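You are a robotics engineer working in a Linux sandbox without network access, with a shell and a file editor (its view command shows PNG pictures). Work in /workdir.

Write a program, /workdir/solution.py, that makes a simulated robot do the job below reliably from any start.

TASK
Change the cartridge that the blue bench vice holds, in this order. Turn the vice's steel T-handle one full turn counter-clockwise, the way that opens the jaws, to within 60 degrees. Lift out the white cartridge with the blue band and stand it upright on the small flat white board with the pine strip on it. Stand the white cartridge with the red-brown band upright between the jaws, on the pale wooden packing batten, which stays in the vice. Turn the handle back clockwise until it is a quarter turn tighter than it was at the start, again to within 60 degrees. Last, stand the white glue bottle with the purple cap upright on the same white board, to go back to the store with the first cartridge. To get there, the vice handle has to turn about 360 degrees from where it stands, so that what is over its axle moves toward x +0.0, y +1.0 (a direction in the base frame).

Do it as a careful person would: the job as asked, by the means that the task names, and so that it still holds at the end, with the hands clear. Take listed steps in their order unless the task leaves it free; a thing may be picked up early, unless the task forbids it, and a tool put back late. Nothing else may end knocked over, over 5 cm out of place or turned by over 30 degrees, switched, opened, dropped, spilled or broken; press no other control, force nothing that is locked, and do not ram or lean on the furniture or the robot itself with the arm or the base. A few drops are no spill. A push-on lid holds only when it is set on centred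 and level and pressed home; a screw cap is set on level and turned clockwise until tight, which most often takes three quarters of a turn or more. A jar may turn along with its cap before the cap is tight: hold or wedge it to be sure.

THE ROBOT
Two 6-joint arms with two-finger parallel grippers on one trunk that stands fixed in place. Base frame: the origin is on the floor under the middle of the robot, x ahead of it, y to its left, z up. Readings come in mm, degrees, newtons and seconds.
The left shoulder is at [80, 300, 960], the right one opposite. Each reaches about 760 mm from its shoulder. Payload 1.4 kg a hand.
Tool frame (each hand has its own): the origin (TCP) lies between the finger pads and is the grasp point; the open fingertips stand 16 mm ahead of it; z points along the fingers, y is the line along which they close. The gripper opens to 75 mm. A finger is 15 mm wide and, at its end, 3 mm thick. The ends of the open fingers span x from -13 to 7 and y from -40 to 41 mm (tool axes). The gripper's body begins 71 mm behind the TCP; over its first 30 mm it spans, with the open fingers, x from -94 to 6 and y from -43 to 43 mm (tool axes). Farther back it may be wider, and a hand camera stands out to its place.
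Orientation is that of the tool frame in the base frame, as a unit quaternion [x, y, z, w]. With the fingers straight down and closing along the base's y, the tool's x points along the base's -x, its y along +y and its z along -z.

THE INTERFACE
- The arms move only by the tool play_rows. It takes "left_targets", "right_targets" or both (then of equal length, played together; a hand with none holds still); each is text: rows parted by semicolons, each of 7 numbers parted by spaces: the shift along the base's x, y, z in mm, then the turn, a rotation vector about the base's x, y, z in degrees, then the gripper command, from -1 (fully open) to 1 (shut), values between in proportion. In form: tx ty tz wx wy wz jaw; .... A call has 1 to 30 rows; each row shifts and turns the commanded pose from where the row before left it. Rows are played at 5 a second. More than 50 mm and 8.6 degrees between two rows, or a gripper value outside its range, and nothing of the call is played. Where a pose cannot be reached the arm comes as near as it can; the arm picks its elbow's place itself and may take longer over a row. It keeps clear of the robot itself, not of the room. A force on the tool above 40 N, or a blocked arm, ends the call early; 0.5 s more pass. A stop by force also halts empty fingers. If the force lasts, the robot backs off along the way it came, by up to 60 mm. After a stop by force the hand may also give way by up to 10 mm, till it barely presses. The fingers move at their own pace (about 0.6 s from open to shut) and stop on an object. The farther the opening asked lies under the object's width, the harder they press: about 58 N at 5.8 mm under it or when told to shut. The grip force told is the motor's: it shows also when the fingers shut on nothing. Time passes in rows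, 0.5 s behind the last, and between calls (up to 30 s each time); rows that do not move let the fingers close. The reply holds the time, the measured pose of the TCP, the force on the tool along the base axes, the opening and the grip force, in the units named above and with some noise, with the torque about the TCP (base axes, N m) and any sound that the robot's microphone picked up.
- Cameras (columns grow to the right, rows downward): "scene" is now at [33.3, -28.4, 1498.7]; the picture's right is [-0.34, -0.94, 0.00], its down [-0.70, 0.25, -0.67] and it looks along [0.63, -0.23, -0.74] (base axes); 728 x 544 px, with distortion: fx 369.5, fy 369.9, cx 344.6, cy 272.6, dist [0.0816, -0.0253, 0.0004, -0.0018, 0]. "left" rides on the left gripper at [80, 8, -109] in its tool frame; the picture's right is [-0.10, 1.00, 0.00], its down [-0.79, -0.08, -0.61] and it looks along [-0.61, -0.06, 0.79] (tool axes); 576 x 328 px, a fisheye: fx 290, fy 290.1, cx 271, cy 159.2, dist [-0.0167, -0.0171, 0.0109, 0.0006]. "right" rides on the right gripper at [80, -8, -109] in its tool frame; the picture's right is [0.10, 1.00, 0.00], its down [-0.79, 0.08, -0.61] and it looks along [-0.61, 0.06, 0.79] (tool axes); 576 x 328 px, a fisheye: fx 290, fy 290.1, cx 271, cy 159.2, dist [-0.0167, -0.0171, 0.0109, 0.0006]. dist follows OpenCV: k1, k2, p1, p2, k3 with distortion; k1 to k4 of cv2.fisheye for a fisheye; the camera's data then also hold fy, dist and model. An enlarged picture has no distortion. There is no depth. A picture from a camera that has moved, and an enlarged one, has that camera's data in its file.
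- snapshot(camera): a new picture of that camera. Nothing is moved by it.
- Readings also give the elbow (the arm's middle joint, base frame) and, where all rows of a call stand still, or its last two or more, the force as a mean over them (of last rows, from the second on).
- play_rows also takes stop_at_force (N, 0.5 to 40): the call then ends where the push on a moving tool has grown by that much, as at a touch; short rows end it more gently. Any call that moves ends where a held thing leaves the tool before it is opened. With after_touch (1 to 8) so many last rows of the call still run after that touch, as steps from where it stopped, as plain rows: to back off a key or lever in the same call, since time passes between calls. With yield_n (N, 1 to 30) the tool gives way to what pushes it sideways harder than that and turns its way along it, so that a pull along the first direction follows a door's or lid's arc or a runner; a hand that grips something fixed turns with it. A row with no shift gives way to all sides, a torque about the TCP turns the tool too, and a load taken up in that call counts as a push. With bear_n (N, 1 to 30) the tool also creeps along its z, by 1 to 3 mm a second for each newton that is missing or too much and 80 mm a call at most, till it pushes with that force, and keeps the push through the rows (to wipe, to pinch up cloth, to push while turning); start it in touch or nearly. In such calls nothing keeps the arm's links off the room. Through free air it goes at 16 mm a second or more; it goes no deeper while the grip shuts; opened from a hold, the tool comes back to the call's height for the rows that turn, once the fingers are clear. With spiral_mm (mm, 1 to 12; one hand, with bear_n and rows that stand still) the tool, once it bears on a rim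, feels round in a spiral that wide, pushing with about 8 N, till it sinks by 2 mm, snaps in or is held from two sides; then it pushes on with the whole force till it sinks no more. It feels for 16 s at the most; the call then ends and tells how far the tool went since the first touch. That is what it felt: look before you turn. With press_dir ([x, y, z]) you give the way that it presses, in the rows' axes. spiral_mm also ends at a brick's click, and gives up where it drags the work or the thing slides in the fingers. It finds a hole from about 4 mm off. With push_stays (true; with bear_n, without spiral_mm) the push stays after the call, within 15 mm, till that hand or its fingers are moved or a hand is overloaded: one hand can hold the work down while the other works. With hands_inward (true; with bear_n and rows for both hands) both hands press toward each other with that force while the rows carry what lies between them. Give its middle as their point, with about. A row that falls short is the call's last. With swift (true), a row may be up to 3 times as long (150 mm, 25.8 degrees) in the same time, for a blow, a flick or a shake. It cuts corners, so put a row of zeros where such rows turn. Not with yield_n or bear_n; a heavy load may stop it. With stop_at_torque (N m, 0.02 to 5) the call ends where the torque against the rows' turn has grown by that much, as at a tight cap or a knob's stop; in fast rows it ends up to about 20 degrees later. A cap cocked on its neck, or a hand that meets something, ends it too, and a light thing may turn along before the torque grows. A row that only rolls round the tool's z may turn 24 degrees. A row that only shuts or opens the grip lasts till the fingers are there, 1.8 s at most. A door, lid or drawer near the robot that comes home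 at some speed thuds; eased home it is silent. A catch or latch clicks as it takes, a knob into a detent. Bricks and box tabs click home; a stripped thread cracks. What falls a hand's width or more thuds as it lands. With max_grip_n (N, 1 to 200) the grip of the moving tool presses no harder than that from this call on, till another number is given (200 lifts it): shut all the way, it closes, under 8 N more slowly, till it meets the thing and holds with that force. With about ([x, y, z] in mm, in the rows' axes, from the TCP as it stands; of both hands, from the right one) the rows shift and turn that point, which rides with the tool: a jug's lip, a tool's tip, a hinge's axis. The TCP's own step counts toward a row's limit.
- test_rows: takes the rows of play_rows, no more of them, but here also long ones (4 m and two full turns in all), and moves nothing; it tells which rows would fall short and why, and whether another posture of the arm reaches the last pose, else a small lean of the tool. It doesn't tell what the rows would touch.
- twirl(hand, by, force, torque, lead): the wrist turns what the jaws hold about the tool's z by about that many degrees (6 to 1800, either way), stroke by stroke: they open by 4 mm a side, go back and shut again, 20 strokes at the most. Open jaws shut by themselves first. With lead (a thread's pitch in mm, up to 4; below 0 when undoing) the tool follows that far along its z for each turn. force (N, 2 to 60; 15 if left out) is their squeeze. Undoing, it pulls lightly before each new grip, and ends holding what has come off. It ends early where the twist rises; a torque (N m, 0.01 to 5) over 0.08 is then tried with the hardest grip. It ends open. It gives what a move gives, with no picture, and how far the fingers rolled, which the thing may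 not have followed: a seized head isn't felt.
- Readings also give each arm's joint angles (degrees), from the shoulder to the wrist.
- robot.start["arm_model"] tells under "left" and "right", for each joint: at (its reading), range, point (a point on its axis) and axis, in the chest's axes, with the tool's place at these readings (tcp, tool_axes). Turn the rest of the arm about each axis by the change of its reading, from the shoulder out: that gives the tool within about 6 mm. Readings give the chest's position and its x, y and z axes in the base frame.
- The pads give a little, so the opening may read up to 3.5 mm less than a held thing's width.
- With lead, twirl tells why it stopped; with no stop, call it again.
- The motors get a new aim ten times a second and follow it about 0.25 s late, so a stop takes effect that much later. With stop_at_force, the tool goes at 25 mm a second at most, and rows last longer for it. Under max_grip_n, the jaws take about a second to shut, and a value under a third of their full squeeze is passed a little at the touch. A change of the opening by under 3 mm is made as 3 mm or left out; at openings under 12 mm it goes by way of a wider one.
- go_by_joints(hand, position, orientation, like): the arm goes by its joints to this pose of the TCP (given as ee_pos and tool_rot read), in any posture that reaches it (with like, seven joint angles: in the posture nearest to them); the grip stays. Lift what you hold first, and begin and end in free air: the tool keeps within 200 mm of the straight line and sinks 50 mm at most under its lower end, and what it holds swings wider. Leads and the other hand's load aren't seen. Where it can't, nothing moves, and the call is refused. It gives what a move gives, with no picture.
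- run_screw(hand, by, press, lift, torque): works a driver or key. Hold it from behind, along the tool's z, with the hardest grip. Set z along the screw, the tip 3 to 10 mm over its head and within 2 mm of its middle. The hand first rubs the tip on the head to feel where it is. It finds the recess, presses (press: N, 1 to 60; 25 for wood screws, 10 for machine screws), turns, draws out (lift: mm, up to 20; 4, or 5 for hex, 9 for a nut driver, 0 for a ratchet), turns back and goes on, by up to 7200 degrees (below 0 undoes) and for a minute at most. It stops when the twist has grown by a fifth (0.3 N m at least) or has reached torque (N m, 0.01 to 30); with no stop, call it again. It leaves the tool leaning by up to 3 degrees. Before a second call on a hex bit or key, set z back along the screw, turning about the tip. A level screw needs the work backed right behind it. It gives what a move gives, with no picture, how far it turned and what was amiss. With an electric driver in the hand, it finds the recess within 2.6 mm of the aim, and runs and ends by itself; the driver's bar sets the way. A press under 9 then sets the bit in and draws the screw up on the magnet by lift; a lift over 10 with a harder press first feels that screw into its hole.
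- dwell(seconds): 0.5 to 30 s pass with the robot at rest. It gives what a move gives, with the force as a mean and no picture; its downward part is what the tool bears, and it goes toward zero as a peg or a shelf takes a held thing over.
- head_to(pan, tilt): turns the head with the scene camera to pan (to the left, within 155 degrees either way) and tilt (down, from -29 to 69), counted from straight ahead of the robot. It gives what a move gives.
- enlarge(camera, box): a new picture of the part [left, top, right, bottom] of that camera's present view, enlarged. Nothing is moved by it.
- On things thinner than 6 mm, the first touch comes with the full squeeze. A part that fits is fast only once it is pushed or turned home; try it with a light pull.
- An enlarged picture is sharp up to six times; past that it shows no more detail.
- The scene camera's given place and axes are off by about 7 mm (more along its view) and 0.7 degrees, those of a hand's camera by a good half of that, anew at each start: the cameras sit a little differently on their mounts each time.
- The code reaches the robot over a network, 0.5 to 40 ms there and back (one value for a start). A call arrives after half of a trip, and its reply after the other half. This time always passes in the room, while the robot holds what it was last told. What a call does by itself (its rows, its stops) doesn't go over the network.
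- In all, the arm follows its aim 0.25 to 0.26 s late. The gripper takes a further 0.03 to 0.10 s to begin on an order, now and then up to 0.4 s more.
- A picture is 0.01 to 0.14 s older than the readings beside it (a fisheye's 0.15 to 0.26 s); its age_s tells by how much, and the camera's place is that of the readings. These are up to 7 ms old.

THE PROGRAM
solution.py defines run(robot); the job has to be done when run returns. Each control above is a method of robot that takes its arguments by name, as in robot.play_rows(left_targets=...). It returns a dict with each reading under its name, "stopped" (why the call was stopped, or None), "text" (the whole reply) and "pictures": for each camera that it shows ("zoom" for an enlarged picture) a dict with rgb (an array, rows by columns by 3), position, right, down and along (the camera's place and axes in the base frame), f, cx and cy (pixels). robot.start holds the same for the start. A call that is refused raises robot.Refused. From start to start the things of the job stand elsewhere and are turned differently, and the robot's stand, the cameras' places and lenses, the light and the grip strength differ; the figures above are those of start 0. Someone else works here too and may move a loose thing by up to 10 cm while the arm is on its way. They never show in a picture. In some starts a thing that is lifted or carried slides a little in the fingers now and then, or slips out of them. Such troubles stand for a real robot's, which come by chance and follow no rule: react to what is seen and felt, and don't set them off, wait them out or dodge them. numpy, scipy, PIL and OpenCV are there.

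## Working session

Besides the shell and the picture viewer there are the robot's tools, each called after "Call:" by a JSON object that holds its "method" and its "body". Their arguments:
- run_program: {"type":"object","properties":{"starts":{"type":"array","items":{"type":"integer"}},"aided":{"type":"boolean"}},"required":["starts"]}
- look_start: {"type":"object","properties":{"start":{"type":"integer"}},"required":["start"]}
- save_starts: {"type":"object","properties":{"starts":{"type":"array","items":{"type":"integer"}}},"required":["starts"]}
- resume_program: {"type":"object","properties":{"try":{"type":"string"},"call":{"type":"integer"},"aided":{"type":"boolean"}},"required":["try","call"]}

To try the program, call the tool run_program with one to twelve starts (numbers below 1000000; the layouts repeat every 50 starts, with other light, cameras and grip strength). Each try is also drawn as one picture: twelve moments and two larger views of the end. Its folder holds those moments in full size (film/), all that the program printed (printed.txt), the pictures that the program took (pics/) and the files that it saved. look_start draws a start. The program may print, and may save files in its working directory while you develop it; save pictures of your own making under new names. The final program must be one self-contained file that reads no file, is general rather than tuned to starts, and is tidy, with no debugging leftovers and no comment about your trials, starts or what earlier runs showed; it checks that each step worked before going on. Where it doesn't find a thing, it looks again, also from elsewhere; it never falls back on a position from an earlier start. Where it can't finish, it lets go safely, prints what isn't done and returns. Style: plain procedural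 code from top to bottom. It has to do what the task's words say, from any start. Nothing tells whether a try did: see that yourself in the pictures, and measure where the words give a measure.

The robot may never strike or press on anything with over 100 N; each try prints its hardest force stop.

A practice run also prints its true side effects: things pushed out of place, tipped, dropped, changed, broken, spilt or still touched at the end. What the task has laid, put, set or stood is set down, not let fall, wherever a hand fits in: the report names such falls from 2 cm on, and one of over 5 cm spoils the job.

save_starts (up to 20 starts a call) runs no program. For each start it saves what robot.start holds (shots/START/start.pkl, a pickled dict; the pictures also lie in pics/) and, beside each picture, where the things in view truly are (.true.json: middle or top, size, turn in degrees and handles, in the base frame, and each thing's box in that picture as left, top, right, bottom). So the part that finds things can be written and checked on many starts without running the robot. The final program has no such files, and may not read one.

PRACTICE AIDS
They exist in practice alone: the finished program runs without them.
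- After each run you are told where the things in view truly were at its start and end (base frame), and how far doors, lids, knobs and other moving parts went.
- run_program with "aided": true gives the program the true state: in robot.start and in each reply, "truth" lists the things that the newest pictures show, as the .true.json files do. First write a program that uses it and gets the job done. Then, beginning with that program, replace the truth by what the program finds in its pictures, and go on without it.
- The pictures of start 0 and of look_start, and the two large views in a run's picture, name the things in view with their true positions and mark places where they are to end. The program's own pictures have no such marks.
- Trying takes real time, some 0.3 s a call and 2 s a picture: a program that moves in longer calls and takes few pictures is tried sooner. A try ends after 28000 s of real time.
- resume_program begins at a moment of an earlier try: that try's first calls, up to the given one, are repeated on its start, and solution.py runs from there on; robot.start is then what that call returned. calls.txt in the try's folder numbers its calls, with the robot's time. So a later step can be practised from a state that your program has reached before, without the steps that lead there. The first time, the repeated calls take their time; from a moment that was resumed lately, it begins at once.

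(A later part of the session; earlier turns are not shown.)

```bash
cd /workdir && ls -la . parts dev && wc -l parts/* && cat parts/10_kin.py parts/20_plan.py
```

```text
.:
total 80
drwxr-xr-x  9 agent agent  4096 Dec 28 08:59 .
drwxr-xr-x 22 root  root   4096 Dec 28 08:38 ..
drwxr-xr-x  2 agent agent  4096 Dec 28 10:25 dev
drwxr-xr-x  2 agent agent  4096 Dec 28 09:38 parts
drwxr-xr-x  2 agent agent  4096 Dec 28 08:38 pics
drwxr-xr-x 23 agent agent  4096 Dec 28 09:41 runs
drwxr-xr-x 32 agent agent  4096 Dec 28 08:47 shots
-rw-r--r--  1 agent agent 40994 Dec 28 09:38 solution.py
drwxr-xr-x  3 agent agent  4096 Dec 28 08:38 start0
drwxr-xr-x  2 agent agent  4096 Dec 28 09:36 v

dev:
total 3596
drwxr-xr-x 2 agent agent    4096 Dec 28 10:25 .
drwxr-xr-x 9 agent agent    4096 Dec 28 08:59 ..
-rw-r--r-- 1 agent agent 3558980 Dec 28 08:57 P4.pkl
-rw-r--r-- 1 agent agent    2315 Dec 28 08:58 base.py
-rwxr-xr-x 1 agent agent     139 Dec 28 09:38 build.sh
-rw-r--r-- 1 agent agent    1480 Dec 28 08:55 cam.py
-rw-r--r-- 1 agent agent       0 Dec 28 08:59 cam_part.py
-rw-r--r-- 1 agent agent    2276 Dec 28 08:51 e1.py
-rw-r--r-- 1 agent agent    2505 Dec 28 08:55 e2.py
-rw-r--r-- 1 agent agent    3263 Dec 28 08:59 e3.py
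-rw-r--r-- 1 agent agent    5564 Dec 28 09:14 e4.py
-rw-r--r-- 1 agent agent    3960 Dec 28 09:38 e5.py
-rw-r--r-- 1 agent agent     864 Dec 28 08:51 k0.py
-rw-r--r-- 1 agent agent    2228 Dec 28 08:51 kin.py
-rw-r--r-- 1 agent agent     807 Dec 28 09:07 lib.py
-rw-r--r-- 1 agent agent     558 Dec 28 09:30 mont.py
-rw-r--r-- 1 agent agent     756 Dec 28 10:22 runs.py
-rw-r--r-- 1 agent agent     875 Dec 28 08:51 t1.py
-rw-r--r-- 1 agent agent    1051 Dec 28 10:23 t10.py
-rw-r--r-- 1 agent agent    1630 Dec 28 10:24 t11.py
-rw-r--r-- 1 agent agent     440 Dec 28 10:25 t12.py
-rw-r--r-- 1 agent agent    1450 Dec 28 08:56 t2.py
-rw-r--r-- 1 agent agent    1890 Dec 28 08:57 t3.py
-rw-r--r-- 1 agent agent     307 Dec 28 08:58 t4.py
-rw-r--r-- 1 agent agent     719 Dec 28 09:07 t5.py
-rw-r--r-- 1 agent agent     896 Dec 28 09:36 t6.py
-rw-r--r-- 1 agent agent     951 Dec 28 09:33 t7.py
-rw-r--r-- 1 agent agent    1179 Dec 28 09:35 t8.py
-rw-r--r-- 1 agent agent     693 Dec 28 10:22 t9.py
-rw-r--r-- 1 agent agent     170 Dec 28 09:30 tags.py
-rw-r--r-- 1 agent agent     436 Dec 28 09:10 truthjob.py

parts:
total 60
drwxr-xr-x 2 agent agent 4096 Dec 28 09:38 .
drwxr-xr-x 9 agent agent 4096 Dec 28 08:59 ..
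-rw-r--r-- 1 agent agent 4508 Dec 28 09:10 10_kin.py
-rw-r--r-- 1 agent agent 5391 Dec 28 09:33 20_plan.py
-rw-r--r-- 1 agent agent 5295 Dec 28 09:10 30_move.py
-rw-r--r-- 1 agent agent 3025 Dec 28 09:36 40_world.py
-rw-r--r-- 1 agent agent 6296 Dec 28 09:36 50_grip.py
-rw-r--r-- 1 agent agent 5248 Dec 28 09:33 70_handle.py
-rw-r--r-- 1 agent agent 6835 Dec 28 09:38 80_steps.py
  118 parts/10_kin.py
  100 parts/20_plan.py
  127 parts/30_move.py
   57 parts/40_world.py
  125 parts/50_grip.py
   85 parts/70_handle.py
  163 parts/80_steps.py
  775 total
import cv2
import numpy as np
from scipy.optimize import least_squares
from scipy.sparse.csgraph import dijkstra
from scipy.spatial.transform import Rotation

UP = np.array([0.0, 0.0, 1.0])


class Trouble(Exception):
    """A step can't be finished."""


# ---------------------------------------------------------------- arm geometry
# Joint vectors are (base yaw, shoulder, elbow, wrist pitch, wrist yaw, roll) in degrees,
# with the same signs for both arms. Lengths are in mm.

SIDE = {"left": 1, "right": -1}
OTHER = {"left": "right", "right": "left"}
UPPER_ARM, WRIST_LINK = 264.0, 74.0
FOREARM = np.array([-60.0, 0.0, 245.0])
HAND = np.array([44.0, 0.0, 166.3])
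JOINT_LOW = np.array([-145.0, -88.0, 22.0, -88.0, -88.0, -118.0])
JOINT_HIGH = np.array([145.0, 118.0, 175.0, 88.0, 88.0, 118.0])
JOINT_SPRING = np.radians([80.0, 80.0, 80.0, 10.0, 10.0, 10.0])  # N m a degree
FULL_OPENING = 75.0


def turn(axis, degrees):
    """Rotation matrix (or a stack of them) about axis 0, 1 or 2."""
    a = np.radians(degrees)
    i, j = (axis + 1) % 3, (axis + 2) % 3
    rot = np.zeros(np.shape(a) + (3, 3))
    rot[..., axis, axis] = 1
    rot[..., i, i] = rot[..., j, j] = np.cos(a)
    rot[..., j, i] = np.sin(a)
    rot[..., i, j] = -np.sin(a)
    return rot


def spin(vector):
    return Rotation.from_rotvec(vector, degrees=True).as_matrix()


def spin_between(a, b):
    """Rotation vector in degrees that takes orientation a to b."""
    return Rotation.from_matrix(b @ np.swapaxes(a, -1, -2)).as_rotvec(degrees=True)


def unit(v):
    return v / np.maximum(np.linalg.norm(v, axis=-1, keepdims=True), 1e-9)


def wrap(degrees, period=360.0):
    return (degrees + period / 2) % period - period / 2


def heading(v):
    return np.degrees(np.arctan2(v[1], v[0]))


def aim(yaw, pitch):
    """Tool orientation that points along yaw, pitch below the level, and closes level."""
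    return turn(2, yaw) @ turn(1, 90.0 + pitch)


def arm_base(hand):
    return np.array([60.0, 300.0 * SIDE[hand], 960.0])


def link_frames(hand, q):
    """(origin, rotation) of upper arm, forearm, wrist and tool, for one or many joint vectors."""
    q = np.asarray(q, float)
    base = turn(2, q[..., 0])
    shoulder = arm_base(hand) + 20.0 * base[..., 0]
    upper = base @ turn(1, q[..., 1])
    elbow = shoulder + UPPER_ARM * upper[..., 2]
    fore = upper @ turn(1, q[..., 2])
    wrist = elbow + fore @ FOREARM
    link = fore @ turn(1, q[..., 3])
    tool = link @ turn(0, -q[..., 4]) @ turn(2, q[..., 5])
    tcp = wrist + WRIST_LINK * link[..., 2] + tool @ HAND
    return [(shoulder, upper), (elbow, fore), (wrist, link), (tcp, tool)]


def solve_joints(hand, tcp, rot):
    """Joint vectors for one or many tool poses; nan where the pose is out of reach."""
    d = tcp - rot @ HAND - arm_base(hand)
    yaw = np.degrees(np.arctan2(d[..., 1], d[..., 0]))
    m = turn(2, -yaw) @ rot
    side = np.degrees(np.arcsin(np.clip(m[..., 1, 2], -1, 1)))
    tip = np.degrees(np.arctan2(m[..., 0, 2], m[..., 2, 2]))
    rest = turn(0, side) @ turn(1, -tip) @ m
    roll = np.degrees(np.arctan2(rest[..., 1, 0], rest[..., 0, 0]))
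    out = np.hypot(d[..., 0], d[..., 1]) - 20.0 - WRIST_LINK * np.sin(np.radians(tip))
    rise = d[..., 2] - WRIST_LINK * np.cos(np.radians(tip))
    fore = np.linalg.norm(FOREARM)
    c = (out ** 2 + rise ** 2 - UPPER_ARM ** 2 - fore ** 2) / (2 * UPPER_ARM * fore)
    bend = np.arccos(np.where(np.abs(c) < 1, c, np.nan))
    elbow = np.degrees(bend + np.arctan2(-FOREARM[0], FOREARM[2]))
    shoulder = np.degrees(np.arctan2(out, rise) - np.arctan2(fore * np.sin(bend), UPPER_ARM + fore * np.cos(bend)))
    return np.stack([yaw, shoulder, elbow, wrap(tip - shoulder - elbow), side, roll], -1)


def joint_room(q):
    """Degrees left to the nearest joint limit; negative when out of reach."""
    return np.nan_to_num(np.minimum(q - JOINT_LOW, JOINT_HIGH - q), nan=-90.0).min(-1)


def joint_lead(hand, q, point, force):
    """Degrees by which the soft joints must be sent ahead to exert a force (N) at a point of the tool."""
    (shoulder, upper), (elbow, _), (wrist, link), (tcp, tool) = link_frames(hand, q)
    centre, across = tcp - tool @ HAND, upper[..., 1]
    axles = [(arm_base(hand), UP), (shoulder, across), (elbow, across), (wrist, across),
             (centre, -link[..., 0]), (centre, tool[..., 2])]
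    torques = [np.sum(axis * np.cross(tcp + tool @ point - on_axle, force), -1) for on_axle, axis in axles]
    return np.stack(torques, -1) / 1000 / JOINT_SPRING


# ---------------------------------------------------------------- clearance and paths
# An obstacle is ("box", middle, rotation, half sizes) or ("rod", end, other end, radius).

# The arm as balls: (link, x, y, z, radius) in the frames of link_frames.
ARM_BALLS = [(0, 0, 0, 120, 45), (0, 0, 0, 190, 45), (0, 0, 0, 264, 55),
             (1, -45, 0, 40, 50), (1, -60, 0, 100, 38), (1, -60, 0, 150, 35), (1, -60, 0, 200, 35), (1, -60, 0, 245, 42),
             (2, -55, 0, 35, 35), (2, -62, 0, 74, 42), (2, 0, 0, 35, 36), (2, 0, 0, 74, 36),
             (3, -44, 0, -135, 32), (3, -44, 0, -105, 32), (3, -80, 0, -100, 24),
             (3, -74, 26, -84, 22), (3, -74, -26, -84, 22), (3, -44, 26, -84, 20), (3, -44, -26, -84, 20),
             (3, -12, 26, -82, 20), (3, -12, -26, -82, 20),
             (3, 5, 0, -125, 12), (3, 30, 0, -123, 12), (3, 55, 0, -121, 12), (3, 86, 0, -117, 24)]
# One finger as balls: (x, distance outside its pad, z, radius).
FINGER_BALLS = [(-3, 2, 9, 8), (-6, 4, -8, 11), (-3, 8, -30, 12), (-27, 7, -28, 12),
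                (0, 12, -52, 14), (-28, 12, -58, 15), (-55, 12, -58, 15), (-78, 12, -62, 15)]
OWN_BODY = [("box", np.array([45.0, 0.0, 428.0]), np.eye(3), np.array([115.0, 435.0, 428.0])),
            ("rod", np.array([0.0, 0.0, 850.0]), np.array([0.0, 0.0, 1520.0]), 60.0)]


def arm_balls(hand, q, opening, load=()):
    """Centres (n, balls, 3), radii and link numbers; load holds (x, y, z, radius) in the tool frame."""
    fingers = [(3, x, side * (opening / 2 + y), z, r) for x, y, z, r in FINGER_BALLS for side in (1, -1)]
    table = np.array(ARM_BALLS + fingers + [(3, *ball) for ball in load], float)
    frames = link_frames(hand, np.atleast_2d(q))
    centres = [origin[:, None] + table[table[:, 0] == k, 1:4] @ np.swapaxes(rot, 1, 2)
               for k, (origin, rot) in enumerate(frames)]
    return np.concatenate(centres, 1), table[:, 4], table[:, 0]


def distance_to(obstacle, points):
    kind, a, b, size = obstacle
    if kind == "box":
        over = np.abs((points - a) @ b) - size
        return np.linalg.norm(np.maximum(over, 0), axis=-1) + np.minimum(over.max(-1), 0)
    along = np.clip(np.sum((points - a) * (b - a), -1) / np.sum((b - a) ** 2, -1), 0, 1)
    return np.linalg.norm(points - a - along[..., None] * (b - a), axis=-1) - size


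def clearance(hand, q, obstacles, opening, load=()):
    """Least distance between the arm and the obstacles or its own body, for each joint vector."""
    q = np.atleast_2d(q)
    centres, radii, links = arm_balls(hand, np.nan_to_num(q), opening, load)
    least = np.where(joint_room(q) > 0, 200.0, -200.0)
    for obstacle in list(obstacles) + OWN_BODY:
        least = np.minimum(least, (distance_to(obstacle, centres) - radii).min(1))
    tool, tool_radii = centres[:, links == 3], radii[links == 3]
    foot = ("rod", arm_base(hand) - 100 * UP, arm_base(hand) + 10 * UP, 52.0)
    least = np.minimum(least, (distance_to(foot, tool) - tool_radii).min(1))
    for k in range(3):
        least = np.minimum(least, (np.linalg.norm(tool - centres[:, k:k + 1], axis=-1) - tool_radii - radii[k]).min(1))
    return least


def blend(a, b, step):
    """Evenly spaced vectors from a to b, at most step apart in each part."""
    return np.linspace(a, b, int(np.ceil(np.max(np.abs(b - a) / step))) + 2)


def find_route(start, goal, samples, step, room, margin):
    """Corners of a short route over sample states, on which room(states) stays above the margin.

    Near its two ends the route needs no more room than the ends themselves have."""
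    end_room = room(np.array([start, goal])) - 2.0
    nodes = np.vstack([start, goal, samples[room(samples) > margin + 5]])
    lengths = np.linalg.norm((nodes[:, None] - nodes[None]) / step, axis=-1) + 8.0
    clear = set()
    for _ in range(1500):
        before = dijkstra(lengths, indices=1, return_predecessors=True)[1]
        if before[0] < 0:
            break
        route = [0]
        while route[-1] != 1:
            route.append(before[route[-1]])
        for a, b in zip(route, route[1:]):
            if (a, b) not in clear:
                states = blend(nodes[a], nodes[b], step)
                away = np.linalg.norm((states[:, None] - nodes[None, :2]) / step, axis=-1)
                need = np.minimum(margin, (end_room + 1.5 * np.maximum(away - 2, 0)).min(1))
                if np.any(room(states) < need):
                    lengths[a, b] = lengths[b, a] = 0
                    break
                clear.add((a, b))
        else:
            return nodes[route]
    return None


def joint_route(hand, start, goal, obstacles, opening):
    """Legs of joint vectors that take the empty hand from start to goal, or None."""
    step = np.array([1.2, 1.2, 1.5, 2.5, 3.0, 4.0])
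    rng = np.random.default_rng(1)
    for margin, spread in ((35.0, 1.0), (22.0, 1.5), (12.0, 2.0)):
        samples = start + rng.uniform(0, 1, (260, 1)).round(0) * (goal - start) * rng.uniform(0.4, 1, (260, 1))
        samples += rng.normal(size=(260, 6)) * rng.uniform(0.2, spread, (260, 1)) * [18, 22, 22, 22, 15, 15]
        samples = np.clip(samples, JOINT_LOW + 5, JOINT_HIGH - 5)
        corners = find_route(start, goal, samples, step, lambda q: clearance(hand, q, obstacles, opening), margin)
        if corners is not None:
            return [blend(a, b, step) for a, b in zip(corners, corners[1:])]
    return None
```

```bash
cd /workdir && cat parts/30_move.py parts/40_world.py
```

```text
# ---------------------------------------------------------------- moving
# The job is a dict: the robot, its last readings, each hand's jaw command and what is known of the things.

BRISK, CALM, SLOW = (42.0, 7.5), (24.0, 4.5), (9.0, 2.0)  # mm and degrees a row


def act(job, control, **arguments):
    reply = getattr(job["robot"], control)(**arguments)
    if "time_s" in reply:
        job["reading"] = reply
    return reply


def joints(job, hand):
    j, side = job["reading"][hand + "_joint angles"], SIDE[hand]
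    return np.array([-side * j[0], j[1], j[3], j[4], side * (j[5] - 90), -side * j[6]])


def pose(job, hand):
    reading = job["reading"]
    return np.array(reading[hand + "_ee_pos"]), Rotation.from_quat(reading[hand + "_tool_rot"]).as_matrix()


def opening(job, hand):
    return job["reading"][hand + "_gripper_width"]


def play(job, hand, rows, **options):
    """Plays rows of shift and turn with the hand's jaw command; tells why it was stopped, or None."""
    jaw = 1 - 2 * job["jaw"][hand] / FULL_OPENING
    for first in range(0, len(rows), 30):
        text = "; ".join(" ".join(f"{x:.3f}" for x in (*row, jaw)) for row in rows[first:first + 30])
        stopped = act(job, "play_rows", **{hand + "_targets": text}, **options)["stopped"]
        if stopped:
            return stopped
    return None


def set_jaws(job, hand, width, **options):
    job["jaw"][hand] = width
    play(job, hand, np.zeros((3, 6)), **options)
    return opening(job, hand)


def rows_along(tcps, rots, speed):
    """Rows that follow a finely sampled leg of tool poses, easing in and out."""
    steps = np.hstack([np.diff(tcps, axis=0), spin_between(rots[:-1], rots[1:])])
    cost = np.maximum(np.linalg.norm(steps[:, :3], axis=1) / speed[0], np.linalg.norm(steps[:, 3:], axis=1) / speed[1])
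    covered = np.concatenate([[0], np.cumsum(cost + 1e-9)])
    count = int(np.ceil(covered[-1] + 1.3))
    share = np.minimum(np.minimum(np.arange(1, count + 1), np.arange(count, 0, -1)) * 0.4 + 0.15, 1.0)
    at = np.interp(np.concatenate([[0], np.cumsum(share)]) / share.sum() * covered[-1], covered, np.arange(len(covered)))
    index = np.minimum(at.astype(int), len(steps) - 1)
    part = (at - index)[:, None] * steps[index]
    tcps, rots = tcps[index] + part[:, :3], spin(part[:, 3:]) @ rots[index]
    return np.hstack([np.diff(tcps, axis=0), spin_between(rots[:-1], rots[1:])])


def follow(job, hand, legs, speed, force=None, **options):
    """Plays legs of joint vectors, leading the joints by what the hand's force bends them.

    A new force takes over from the old one along the first leg."""
    point, old = job["push"][hand]
    new = old if force is None else force
    job["push"][hand] = (point, new)
    rows = []
    for leg in legs:
        led = leg + joint_lead(hand, leg, point, np.linspace(old, new, len(leg)))
        rows.append(rows_along(*link_frames(hand, led)[3], speed))
        old = new
    return play(job, hand, np.vstack(rows + [np.zeros((1, 6))]), **options)


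def straight(hand, start, goal):
    """Joint vectors on the straight way between two tool poses."""
    swing = spin_between(start[1], goal[1])
    count = int(max(np.linalg.norm(goal[0] - start[0]) / 8, np.linalg.norm(swing) / 2)) + 3
    share = np.linspace(0, 1, count)[:, None]
    return solve_joints(hand, start[0] + share * (goal[0] - start[0]), spin(share * swing) @ start[1])


def move_to(job, hand, tcp, rot, speed=CALM, force=None):
    leg = straight(hand, pose(job, hand), (tcp, rot))
    if np.isnan(leg).any():
        raise Trouble(f"the {hand} arm can't reach far enough")
    return follow(job, hand, [leg], speed, force)


def settle_at(job, hand, tcp, rot, within=2.0):
    """Takes out what the soft joints fall short by."""
    for _ in range(4):
        now, now_rot = pose(job, hand)
        if np.linalg.norm(tcp - now) < within and np.linalg.norm(spin_between(now_rot, rot)) < 1.2:
            break
        move_to(job, hand, now + 0.8 * (tcp - now), spin(0.7 * spin_between(now_rot, rot)) @ now_rot)


def travel(job, hand, goal, obstacles):
    """Takes the empty hand round the obstacles to a joint vector."""
    for _ in range(3):
        width = max(opening(job, hand), job["jaw"][hand])
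        legs = joint_route(hand, joints(job, hand), goal, obstacles, width)
        if legs is None:
            raise Trouble(f"no clear way for the {hand} arm")
        follow(job, hand, legs, BRISK)
        if np.abs(joints(job, hand) - goal).max() < 8:
            return
    raise Trouble(f"the {hand} arm doesn't get where it should")


def rise_clear(job, hand):
    """Lifts a hand above all things on the bench, staying over the spot that it covers now."""
    middle = np.array([-44.0, 0.0, -85.0])
    tcp, rot = pose(job, hand)
    centre, yaw, pitch, leg = tcp + rot @ middle, heading(-rot[:, 0]), 0.0, [joints(job, hand)]
    for height in np.arange(centre[2] + 6, 1235, 6):
        while pitch < 90:
            tipped = spin(-pitch * turn(2, yaw)[:, 1]) @ rot
            q = solve_joints(hand, np.array([*centre[:2], height]) - tipped @ middle, tipped)
            if joint_room(q) > 4:
                leg.append(q)
                break
            pitch += 0.5
    job["jaw"][hand] = 0.0
    follow(job, hand, [np.array(leg)], CALM)


# ---------------------------------------------------------------- the things of the job
# The vice's frame lies on the floor under the middle of the slot: x along the screw toward the bench, y along the jaws.
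# The board's frame lies on the floor under its middle: x across the strip, away from the vice, y along the strip.

BENCH_TOP, BOARD_TOP, BATTEN_TOP = 860.0, 877.0, 823.0
HUB = np.array([-186.0, 0.0, 777.0])
KNOB_RADIUS = 82.0
# For each loose thing: its height and radius, how high it is gripped and how wide it is there, where that lies in the
# tool frame, its weight (N) and how high that acts.
CARTRIDGE = dict(height=235.0, radius=23.0, grip=172.0, width=46.0, pinch=np.array([-6.0, 0.0, -12.0]), weight=4.0, middle=110.0)
BOTTLE = dict(height=175.0, radius=33.0, grip=141.0, width=27.0, pinch=np.array([-4.0, 0.0, -4.0]), weight=3.3, middle=60.0)
LOOSE = {"blue": CARTRIDGE, "red": CARTRIDGE, "bottle": BOTTLE}
TITLE = {"blue": "blue-band cartridge", "red": "red-band cartridge", "bottle": "glue bottle"}


def block(frame, low, high):
    low, high = np.array(low, float), np.array(high, float)
    return ("box", frame[0] + frame[1] @ ((low + high) / 2), frame[1], (high - low) / 2)


def knob_at(frame, angle):
    """A knob of the T-handle; the angle counts from the top, the way that opens the jaws."""
    return frame[0] + (HUB + turn(0, -np.asarray(angle, float)) @ (KNOB_RADIUS * UP)) @ frame[1].T


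def thing_rods(name, foot, axis=UP):
    size = LOOSE[name]
    radius, height = size["radius"], size["height"]
    if name == "bottle":
        return [("rod", foot + 15 * axis, foot + 95 * axis, radius), ("rod", foot, foot + (height - 8) * axis, 13.0)]
    return [("rod", foot + 12 * axis, foot + (height - 26) * axis, radius + 1)]


def obstacles(job, hand, without=()):
    """All that a hand has to keep off."""
    vice, board = job["vice"], job["board"]
    found = [block(vice, (38, -380, 0), (2000, 700, BENCH_TOP)),
             block(vice, (-118, -90, 750), (-54, 90, 806)),
             block(vice, (-58, -90, 760), (38, 90, BENCH_TOP)),
             block(vice, (-27, -130, 760), (38, 130, BATTEN_TOP)),
             block(board, (-100, -150, 0), (100, 150, BOARD_TOP)),
             block(board, (-22, -110, 0), (22, 110, BOARD_TOP + 18)),
             block(board, (-100, -360, 0), (300, -150, 970)),
             block(board, (120, -500, 0), (1500, 500, 1060))]
    if "handle" not in without:
        found.append(("rod", knob_at(vice, job["handle"]), knob_at(vice, job["handle"] + 180), 14.0))
        found.append(("rod", vice[0] + vice[1] @ HUB, vice[0] + HUB[2] * UP, 14.0))
    for name, foot in job["foot"].items():
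        if name not in without:
            found += thing_rods(name, foot)
    centres, radii, _ = arm_balls(OTHER[hand], PARKED[OTHER[hand]], FULL_OPENING)
    return found + [("rod", centres[0, a], centres[0, b], 55.0) for a, b in ((0, 2), (3, 7), (7, 12))]


PARKED = {hand: np.array([80.0 * SIDE[hand], -10.0, 110.0, -5.0, 0.0, 0.0]) for hand in SIDE}
```

```bash
cd /workdir && cat parts/50_grip.py parts/70_handle.py
```

```text
# ---------------------------------------------------------------- choosing grips
# A hold is the foot of a thing in the tool frame and the orientation of the tool that, at yaw 0, keeps the thing upright.

PITCHES = (0.0, 8.0, 16.0, 24.0, 32.0, 40.0)
BACK_OFF = 85.0
BOARD_SPOTS = (-105.0, -55.0, 0.0, 55.0, 105.0)


def planned_hold(name, pitch):
    rot = aim(0.0, pitch)
    return LOOSE[name]["pinch"] - LOOSE[name]["grip"] * rot.T @ UP, rot


def holding_pose(hold, foot, yaw):
    """Tool pose that has a held thing stand upright at a place; foot and yaw may be stacks."""
    rot = turn(2, yaw) @ hold[1]
    return foot - rot @ hold[0], rot


def way_out(yaw, slope):
    """The step by which the open fingers leave a thing."""
    return -BACK_OFF * aim(yaw, slope)[..., 2]


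def best_stance(hand, name, feet, pitch, blockers):
    """(merit, yaw, slope of the way out) for a hand that comes to a thing at feet[0] and moves it through the other feet."""
    direct, hold = heading(feet[0] - arm_base(hand)), planned_hold(name, pitch)
    yaws = direct + np.arange(-75.0, 76.0, 7.5)
    held = np.array([solve_joints(hand, *holding_pose(hold, foot, yaws)) for foot in feet])
    best, in_reach = (-np.inf, direct, pitch), joint_room(held).min(0) > 0
    if not in_reach.any():
        return best
    yaws, held = yaws[in_reach], held[:, in_reach]
    room = clearance(hand, held.reshape(-1, 6), blockers, 60.0).reshape(len(feet), -1).min(0)
    merit = np.minimum(room, 4 * joint_room(held).min(0))
    tcp, rot = holding_pose(hold, feet[0], yaws)
    for slope in {0.0, pitch, pitch + 25}:
        out = np.array([solve_joints(hand, tcp + share * way_out(yaws, slope), rot) for share in (0, 0.33, 0.67, 1)])
        room = clearance(hand, out.reshape(-1, 6), blockers, FULL_OPENING).reshape(4, -1).min(0)
        total = np.minimum(np.minimum(merit, room), 4 * joint_room(out).min(0))
        total = np.minimum(total, 35 + 0.1 * total) - 0.06 * np.abs(yaws - direct) - 0.08 * abs(slope - pitch)
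        best = max(best, (total.max(), yaws[total.argmax()], slope))
    return best


def goal_feet(job, name, spot):
    """The way of a thing's foot from where it is to stand out into the free air.

    The spot is a distance along the board, or for the red cartridge the end of the vice's slot by which it comes in."""
    if name == "red":
        frame, slide = job["vice"], BATTEN_TOP + 17
        way = [(-1, 12 * spot, BATTEN_TOP), (-2, 12 * spot, slide), (-2, 80 * spot, slide), (-2, 108 * spot, slide),
               (-4, 128 * spot, slide), (-4, 128 * spot, BENCH_TOP + 40)]
    else:
        frame, across = job["board"], -66 if name == "bottle" else -62
        way = [(across, spot, BOARD_TOP), (across, spot, BOARD_TOP + 45)]
    return frame[0] + np.array(way) @ frame[1].T


def lift_feet(foot):
    return np.array([foot, [*foot[:2], max(foot[2] + 30, BENCH_TOP + 35)]])


def grip_options(job, name, hands=SIDE, pitches=PITCHES):
    """Ways to move a thing from where it stands to its goal, the best first."""
    others = [rod for other, foot in job["foot"].items() if other != name for rod in thing_rods(other, foot)]
    options = []
    for hand in hands:
        blockers = obstacles(job, hand, (name,))
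        for pitch in pitches:
            take = best_stance(hand, name, lift_feet(job["foot"][name]), pitch, blockers)
            for spot in () if take[0] < 0 else (1, -1) if name == "red" else BOARD_SPOTS:
                feet = goal_feet(job, name, spot)
                free = min([distance_to(rod, feet + 50 * UP).min() - LOOSE[name]["radius"] for rod in others] + [99])
                put = best_stance(hand, name, feet, pitch, blockers) if free > 10 else (-np.inf,)
                if put[0] > 0:
                    merit = min(take[0], put[0], free) + 0.1 * (take[0] + put[0]) - 0.1 * abs(pitch - 20)
                    options.append(dict(merit=merit, hand=hand, pitch=pitch, take=take[1:], put=put[1:], spot=spot))
    return sorted(options, key=lambda option: -option["merit"])


def choose_option(job, name):
    """The best way to move a thing; the blue cartridge goes where it leaves the later steps room."""
    options, best, tried = grip_options(job, name), (-np.inf, None), set()
    for option in options:
        if option["spot"] in tried or option["merit"] <= best[0]:
            continue
        tried.add(option["spot"])
        merit, later = option["merit"], {**job, "foot": dict(job["foot"])}
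        later["foot"][name] = goal_feet(job, name, option["spot"])[0]
        for following in ("red", "bottle") if name == "blue" else ():
            if following in job["foot"]:
                merit = min(merit, 8 + max([next_one["merit"] for next_one in grip_options(later, following)] + [-30]))
                later["foot"][following] = goal_feet(job, "red", 1)[0]
        best = max(best, (merit, option), key=lambda pair: pair[0])
    if best[1] is None:
        raise Trouble(f"no hand can take the {TITLE[name]} to its place")
    return best[1]


def carry_route(hand, name, hold, start, goal, blockers):
    """Legs of joint vectors that carry an upright thing; start and goal are (x, y, z of its foot, yaw)."""
    size = LOOSE[name]
    load = [(*(hold[0] + z * hold[1].T @ UP), size["radius"] + 2)
            for z in np.arange(size["radius"] - 3, size["height"] - 15, 30.0)]

    def to_joints(states):
        return solve_joints(hand, *holding_pose(hold, states[:, :3], states[:, 3]))

    def room(states):
        q = to_joints(states)
        return np.minimum(clearance(hand, q, blockers, size["width"], load), 8 * joint_room(q))

    step = np.array([10.0, 10.0, 7.0, 3.0])
    rng = np.random.default_rng(2)
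    goal = np.append(goal[:3], start[3] + wrap(goal[3] - start[3]))
    for margin, spread in ((28.0, 1.0), (18.0, 1.6), (10.0, 2.4)):
        samples = start + rng.uniform(-0.1, 1.1, (400, 1)) * (goal - start)
        samples += rng.normal(size=(400, 4)) * rng.uniform(0.2, spread, (400, 1)) * [90, 90, 0, 20]
        samples[:, 2] = BENCH_TOP + 45 + rng.exponential(30 * spread ** 2, 400)
        corners = find_route(start, goal, samples, step, room, margin)
        if corners is not None:
            return [to_joints(blend(a, b, step)) for a, b in zip(corners, corners[1:])]
    return None

# ---------------------------------------------------------------- the handle
# The fingers pinch one knob from both sides of the bar's plane, so that it turns in them like a crank pin.

KNOB_PINCH = np.array([-7.0, 0.0, -9.0])
KNOB_OPENING, KNOB_BACK_OFF = 50.0, 65.0
ANGLE_STEP, MOST_CRANK_FORCE = 5.0, 30.0


def crank_joints(hand, frame, angles, rot, back_off=0.0):
    return solve_joints(hand, knob_at(frame, angles) - rot @ (KNOB_PINCH + back_off * UP), rot)


def stroke_room(job, hand, rot, angles):
    """Least room that the hand has on a stroke from each of the knob angles to each later one."""
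    vice = job["vice"]
    hub, screw = vice[0] + vice[1] @ HUB, vice[1][:, 0]
    blockers = obstacles(job, hand, ("handle",)) + [("rod", hub - 4 * screw, hub + 4 * screw, 17.0),
                                                    ("rod", hub, hub + 100 * screw, 8.0),
                                                    ("rod", hub, knob_at(vice, angles + 180)[:, None], 10.0)]
    q, away = crank_joints(hand, vice, angles, rot), crank_joints(hand, vice, angles, rot, KNOB_BACK_OFF)
    turning = np.minimum(clearance(hand, q, blockers, 22.0), 2.5 * joint_room(q))
    leaving = np.min([clearance(hand, q, blockers, KNOB_OPENING) + 4, clearance(hand, away, blockers, KNOB_OPENING),
                      4 * joint_room(away)], 0)
    later = np.triu(np.ones((len(angles), len(angles)), bool))
    return np.minimum(np.minimum.accumulate(np.where(later, turning, np.inf), 1), np.minimum.outer(leaving, leaving))


def plan_stroke(job, remaining):
    """Hand, orientation, start and end angle of the first of the roomiest strokes that make up the remaining turn."""
    sign, half_turn = np.sign(remaining), int(180 / ANGLE_STEP)
    count = max(int(round(abs(remaining) / ANGLE_STEP)), 1)
    first = sign * (sign * job["handle"] % ANGLE_STEP - 160)
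    angles = first + sign * np.arange(0, 320, ANGLE_STEP)
    phase = int(round(sign * (job["handle"] - first) / ANGLE_STEP))
    along = job["vice"][1]
    stances = [(hand, spin(tilt * along[:, 1]) @ aim(heading(along[:, 0]) + facing, 90.0 + lean),
                0.4 * abs(lean) + 2 * abs(tilt))
               for hand in SIDE for facing in (-90, 90) for lean in range(-60, 61, 15) for tilt in (0, -15, 15)]
    stances = [stance for stance in stances if joint_room(crank_joints(stance[0], job["vice"], angles, stance[1])).max() > 4]
    rooms = np.array([stroke_room(job, hand, rot, angles) for hand, rot, _ in stances]).reshape(-1, len(angles), len(angles))
    costs = np.where(rooms > 6, 60 + 0.6 * np.maximum(28 - rooms, 0) ** 2, np.inf)
    costs += np.array([awkward for _, _, awkward in stances]).reshape(-1, 1, 1)
    cheapest = costs.min(0, initial=np.inf)
    to_go, best = np.zeros(count + 1), None
    for done in range(count - 1, -1, -1):
        to_go[done], best = min((cheapest[a, b] + to_go[done + b - a], (a, b))
                                for a in range((phase + done) % half_turn, len(angles) - 1, half_turn)
                                for b in range(a + 1, min(len(angles), a + count - done + 1)))
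    if np.isinf(to_go[0]):
        raise Trouble("no hand can follow the handle round")
    hand, rot, _ = stances[costs[:, best[0], best[1]].argmin()]
    return hand, rot, angles[best[0]], angles[best[1]]


def crank(job, hand, start, end):
    """Carries the pinched knob round from one angle to another; returns the angle that it got to."""
    sign = np.sign(end - start)
    tcp, rot = pose(job, hand)
    frame = (job["vice"][0] + tcp + rot @ KNOB_PINCH - knob_at(job["vice"], start), job["vice"][1])
    job["push"][hand] = (KNOB_PINCH, np.zeros(3))
    sent, now, force, enough, stalls = start, start, 0.8 * job["crank force"], [], 0
    while sign * (end - now) > 4 and stalls < 2:
        goal = now + sign * min(24.0 if enough else 12.0, abs(end - now))
        tangent = unit(knob_at(frame, goal + sign) - knob_at(frame, goal - sign))
        leg = crank_joints(hand, frame, np.linspace(sent, goal, 8), rot)
        if follow(job, hand, [leg], (14.0, 3.0), force * tangent) or opening(job, hand) < 8:
            job["push"][hand] = (KNOB_PINCH, np.zeros(3))
            break
        tcp, held = pose(job, hand)
        arm = (tcp + held @ KNOB_PINCH - frame[0]) @ frame[1] - HUB
        reached = goal + wrap(np.degrees(np.arctan2(arm[1], arm[2])) - goal)
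        most = min(np.median(enough) + 8, MOST_CRANK_FORCE) if enough else MOST_CRANK_FORCE
        if sign * (reached - now) > 8:
            enough.append(force)
        stalls = stalls + 1 if sign * (reached - now) < 3 and force >= most else 0
        lead = joint_lead(hand, leg[-1], KNOB_PINCH, tangent)
        mm_per_newton = 1000 * np.radians(lead) @ (lead * JOINT_SPRING)
        force = np.clip(force + 0.8 * sign * np.radians(goal - reached) * KNOB_RADIUS / mm_per_newton, 0, most)
        sent, now = goal, reached
        print('   crank',round(goal),round(reached,1),'f',round(force,1),'r',round(np.hypot(arm[1],arm[2]),1),'u',round(arm[0],1)) #DEBUG
    else:
        follow(job, hand, [crank_joints(hand, frame, np.linspace(sent, now, 8), rot)], (14.0, 3.0), np.zeros(3))
    job["crank force"] = np.median(enough) if enough else job["crank force"]
    return now
```

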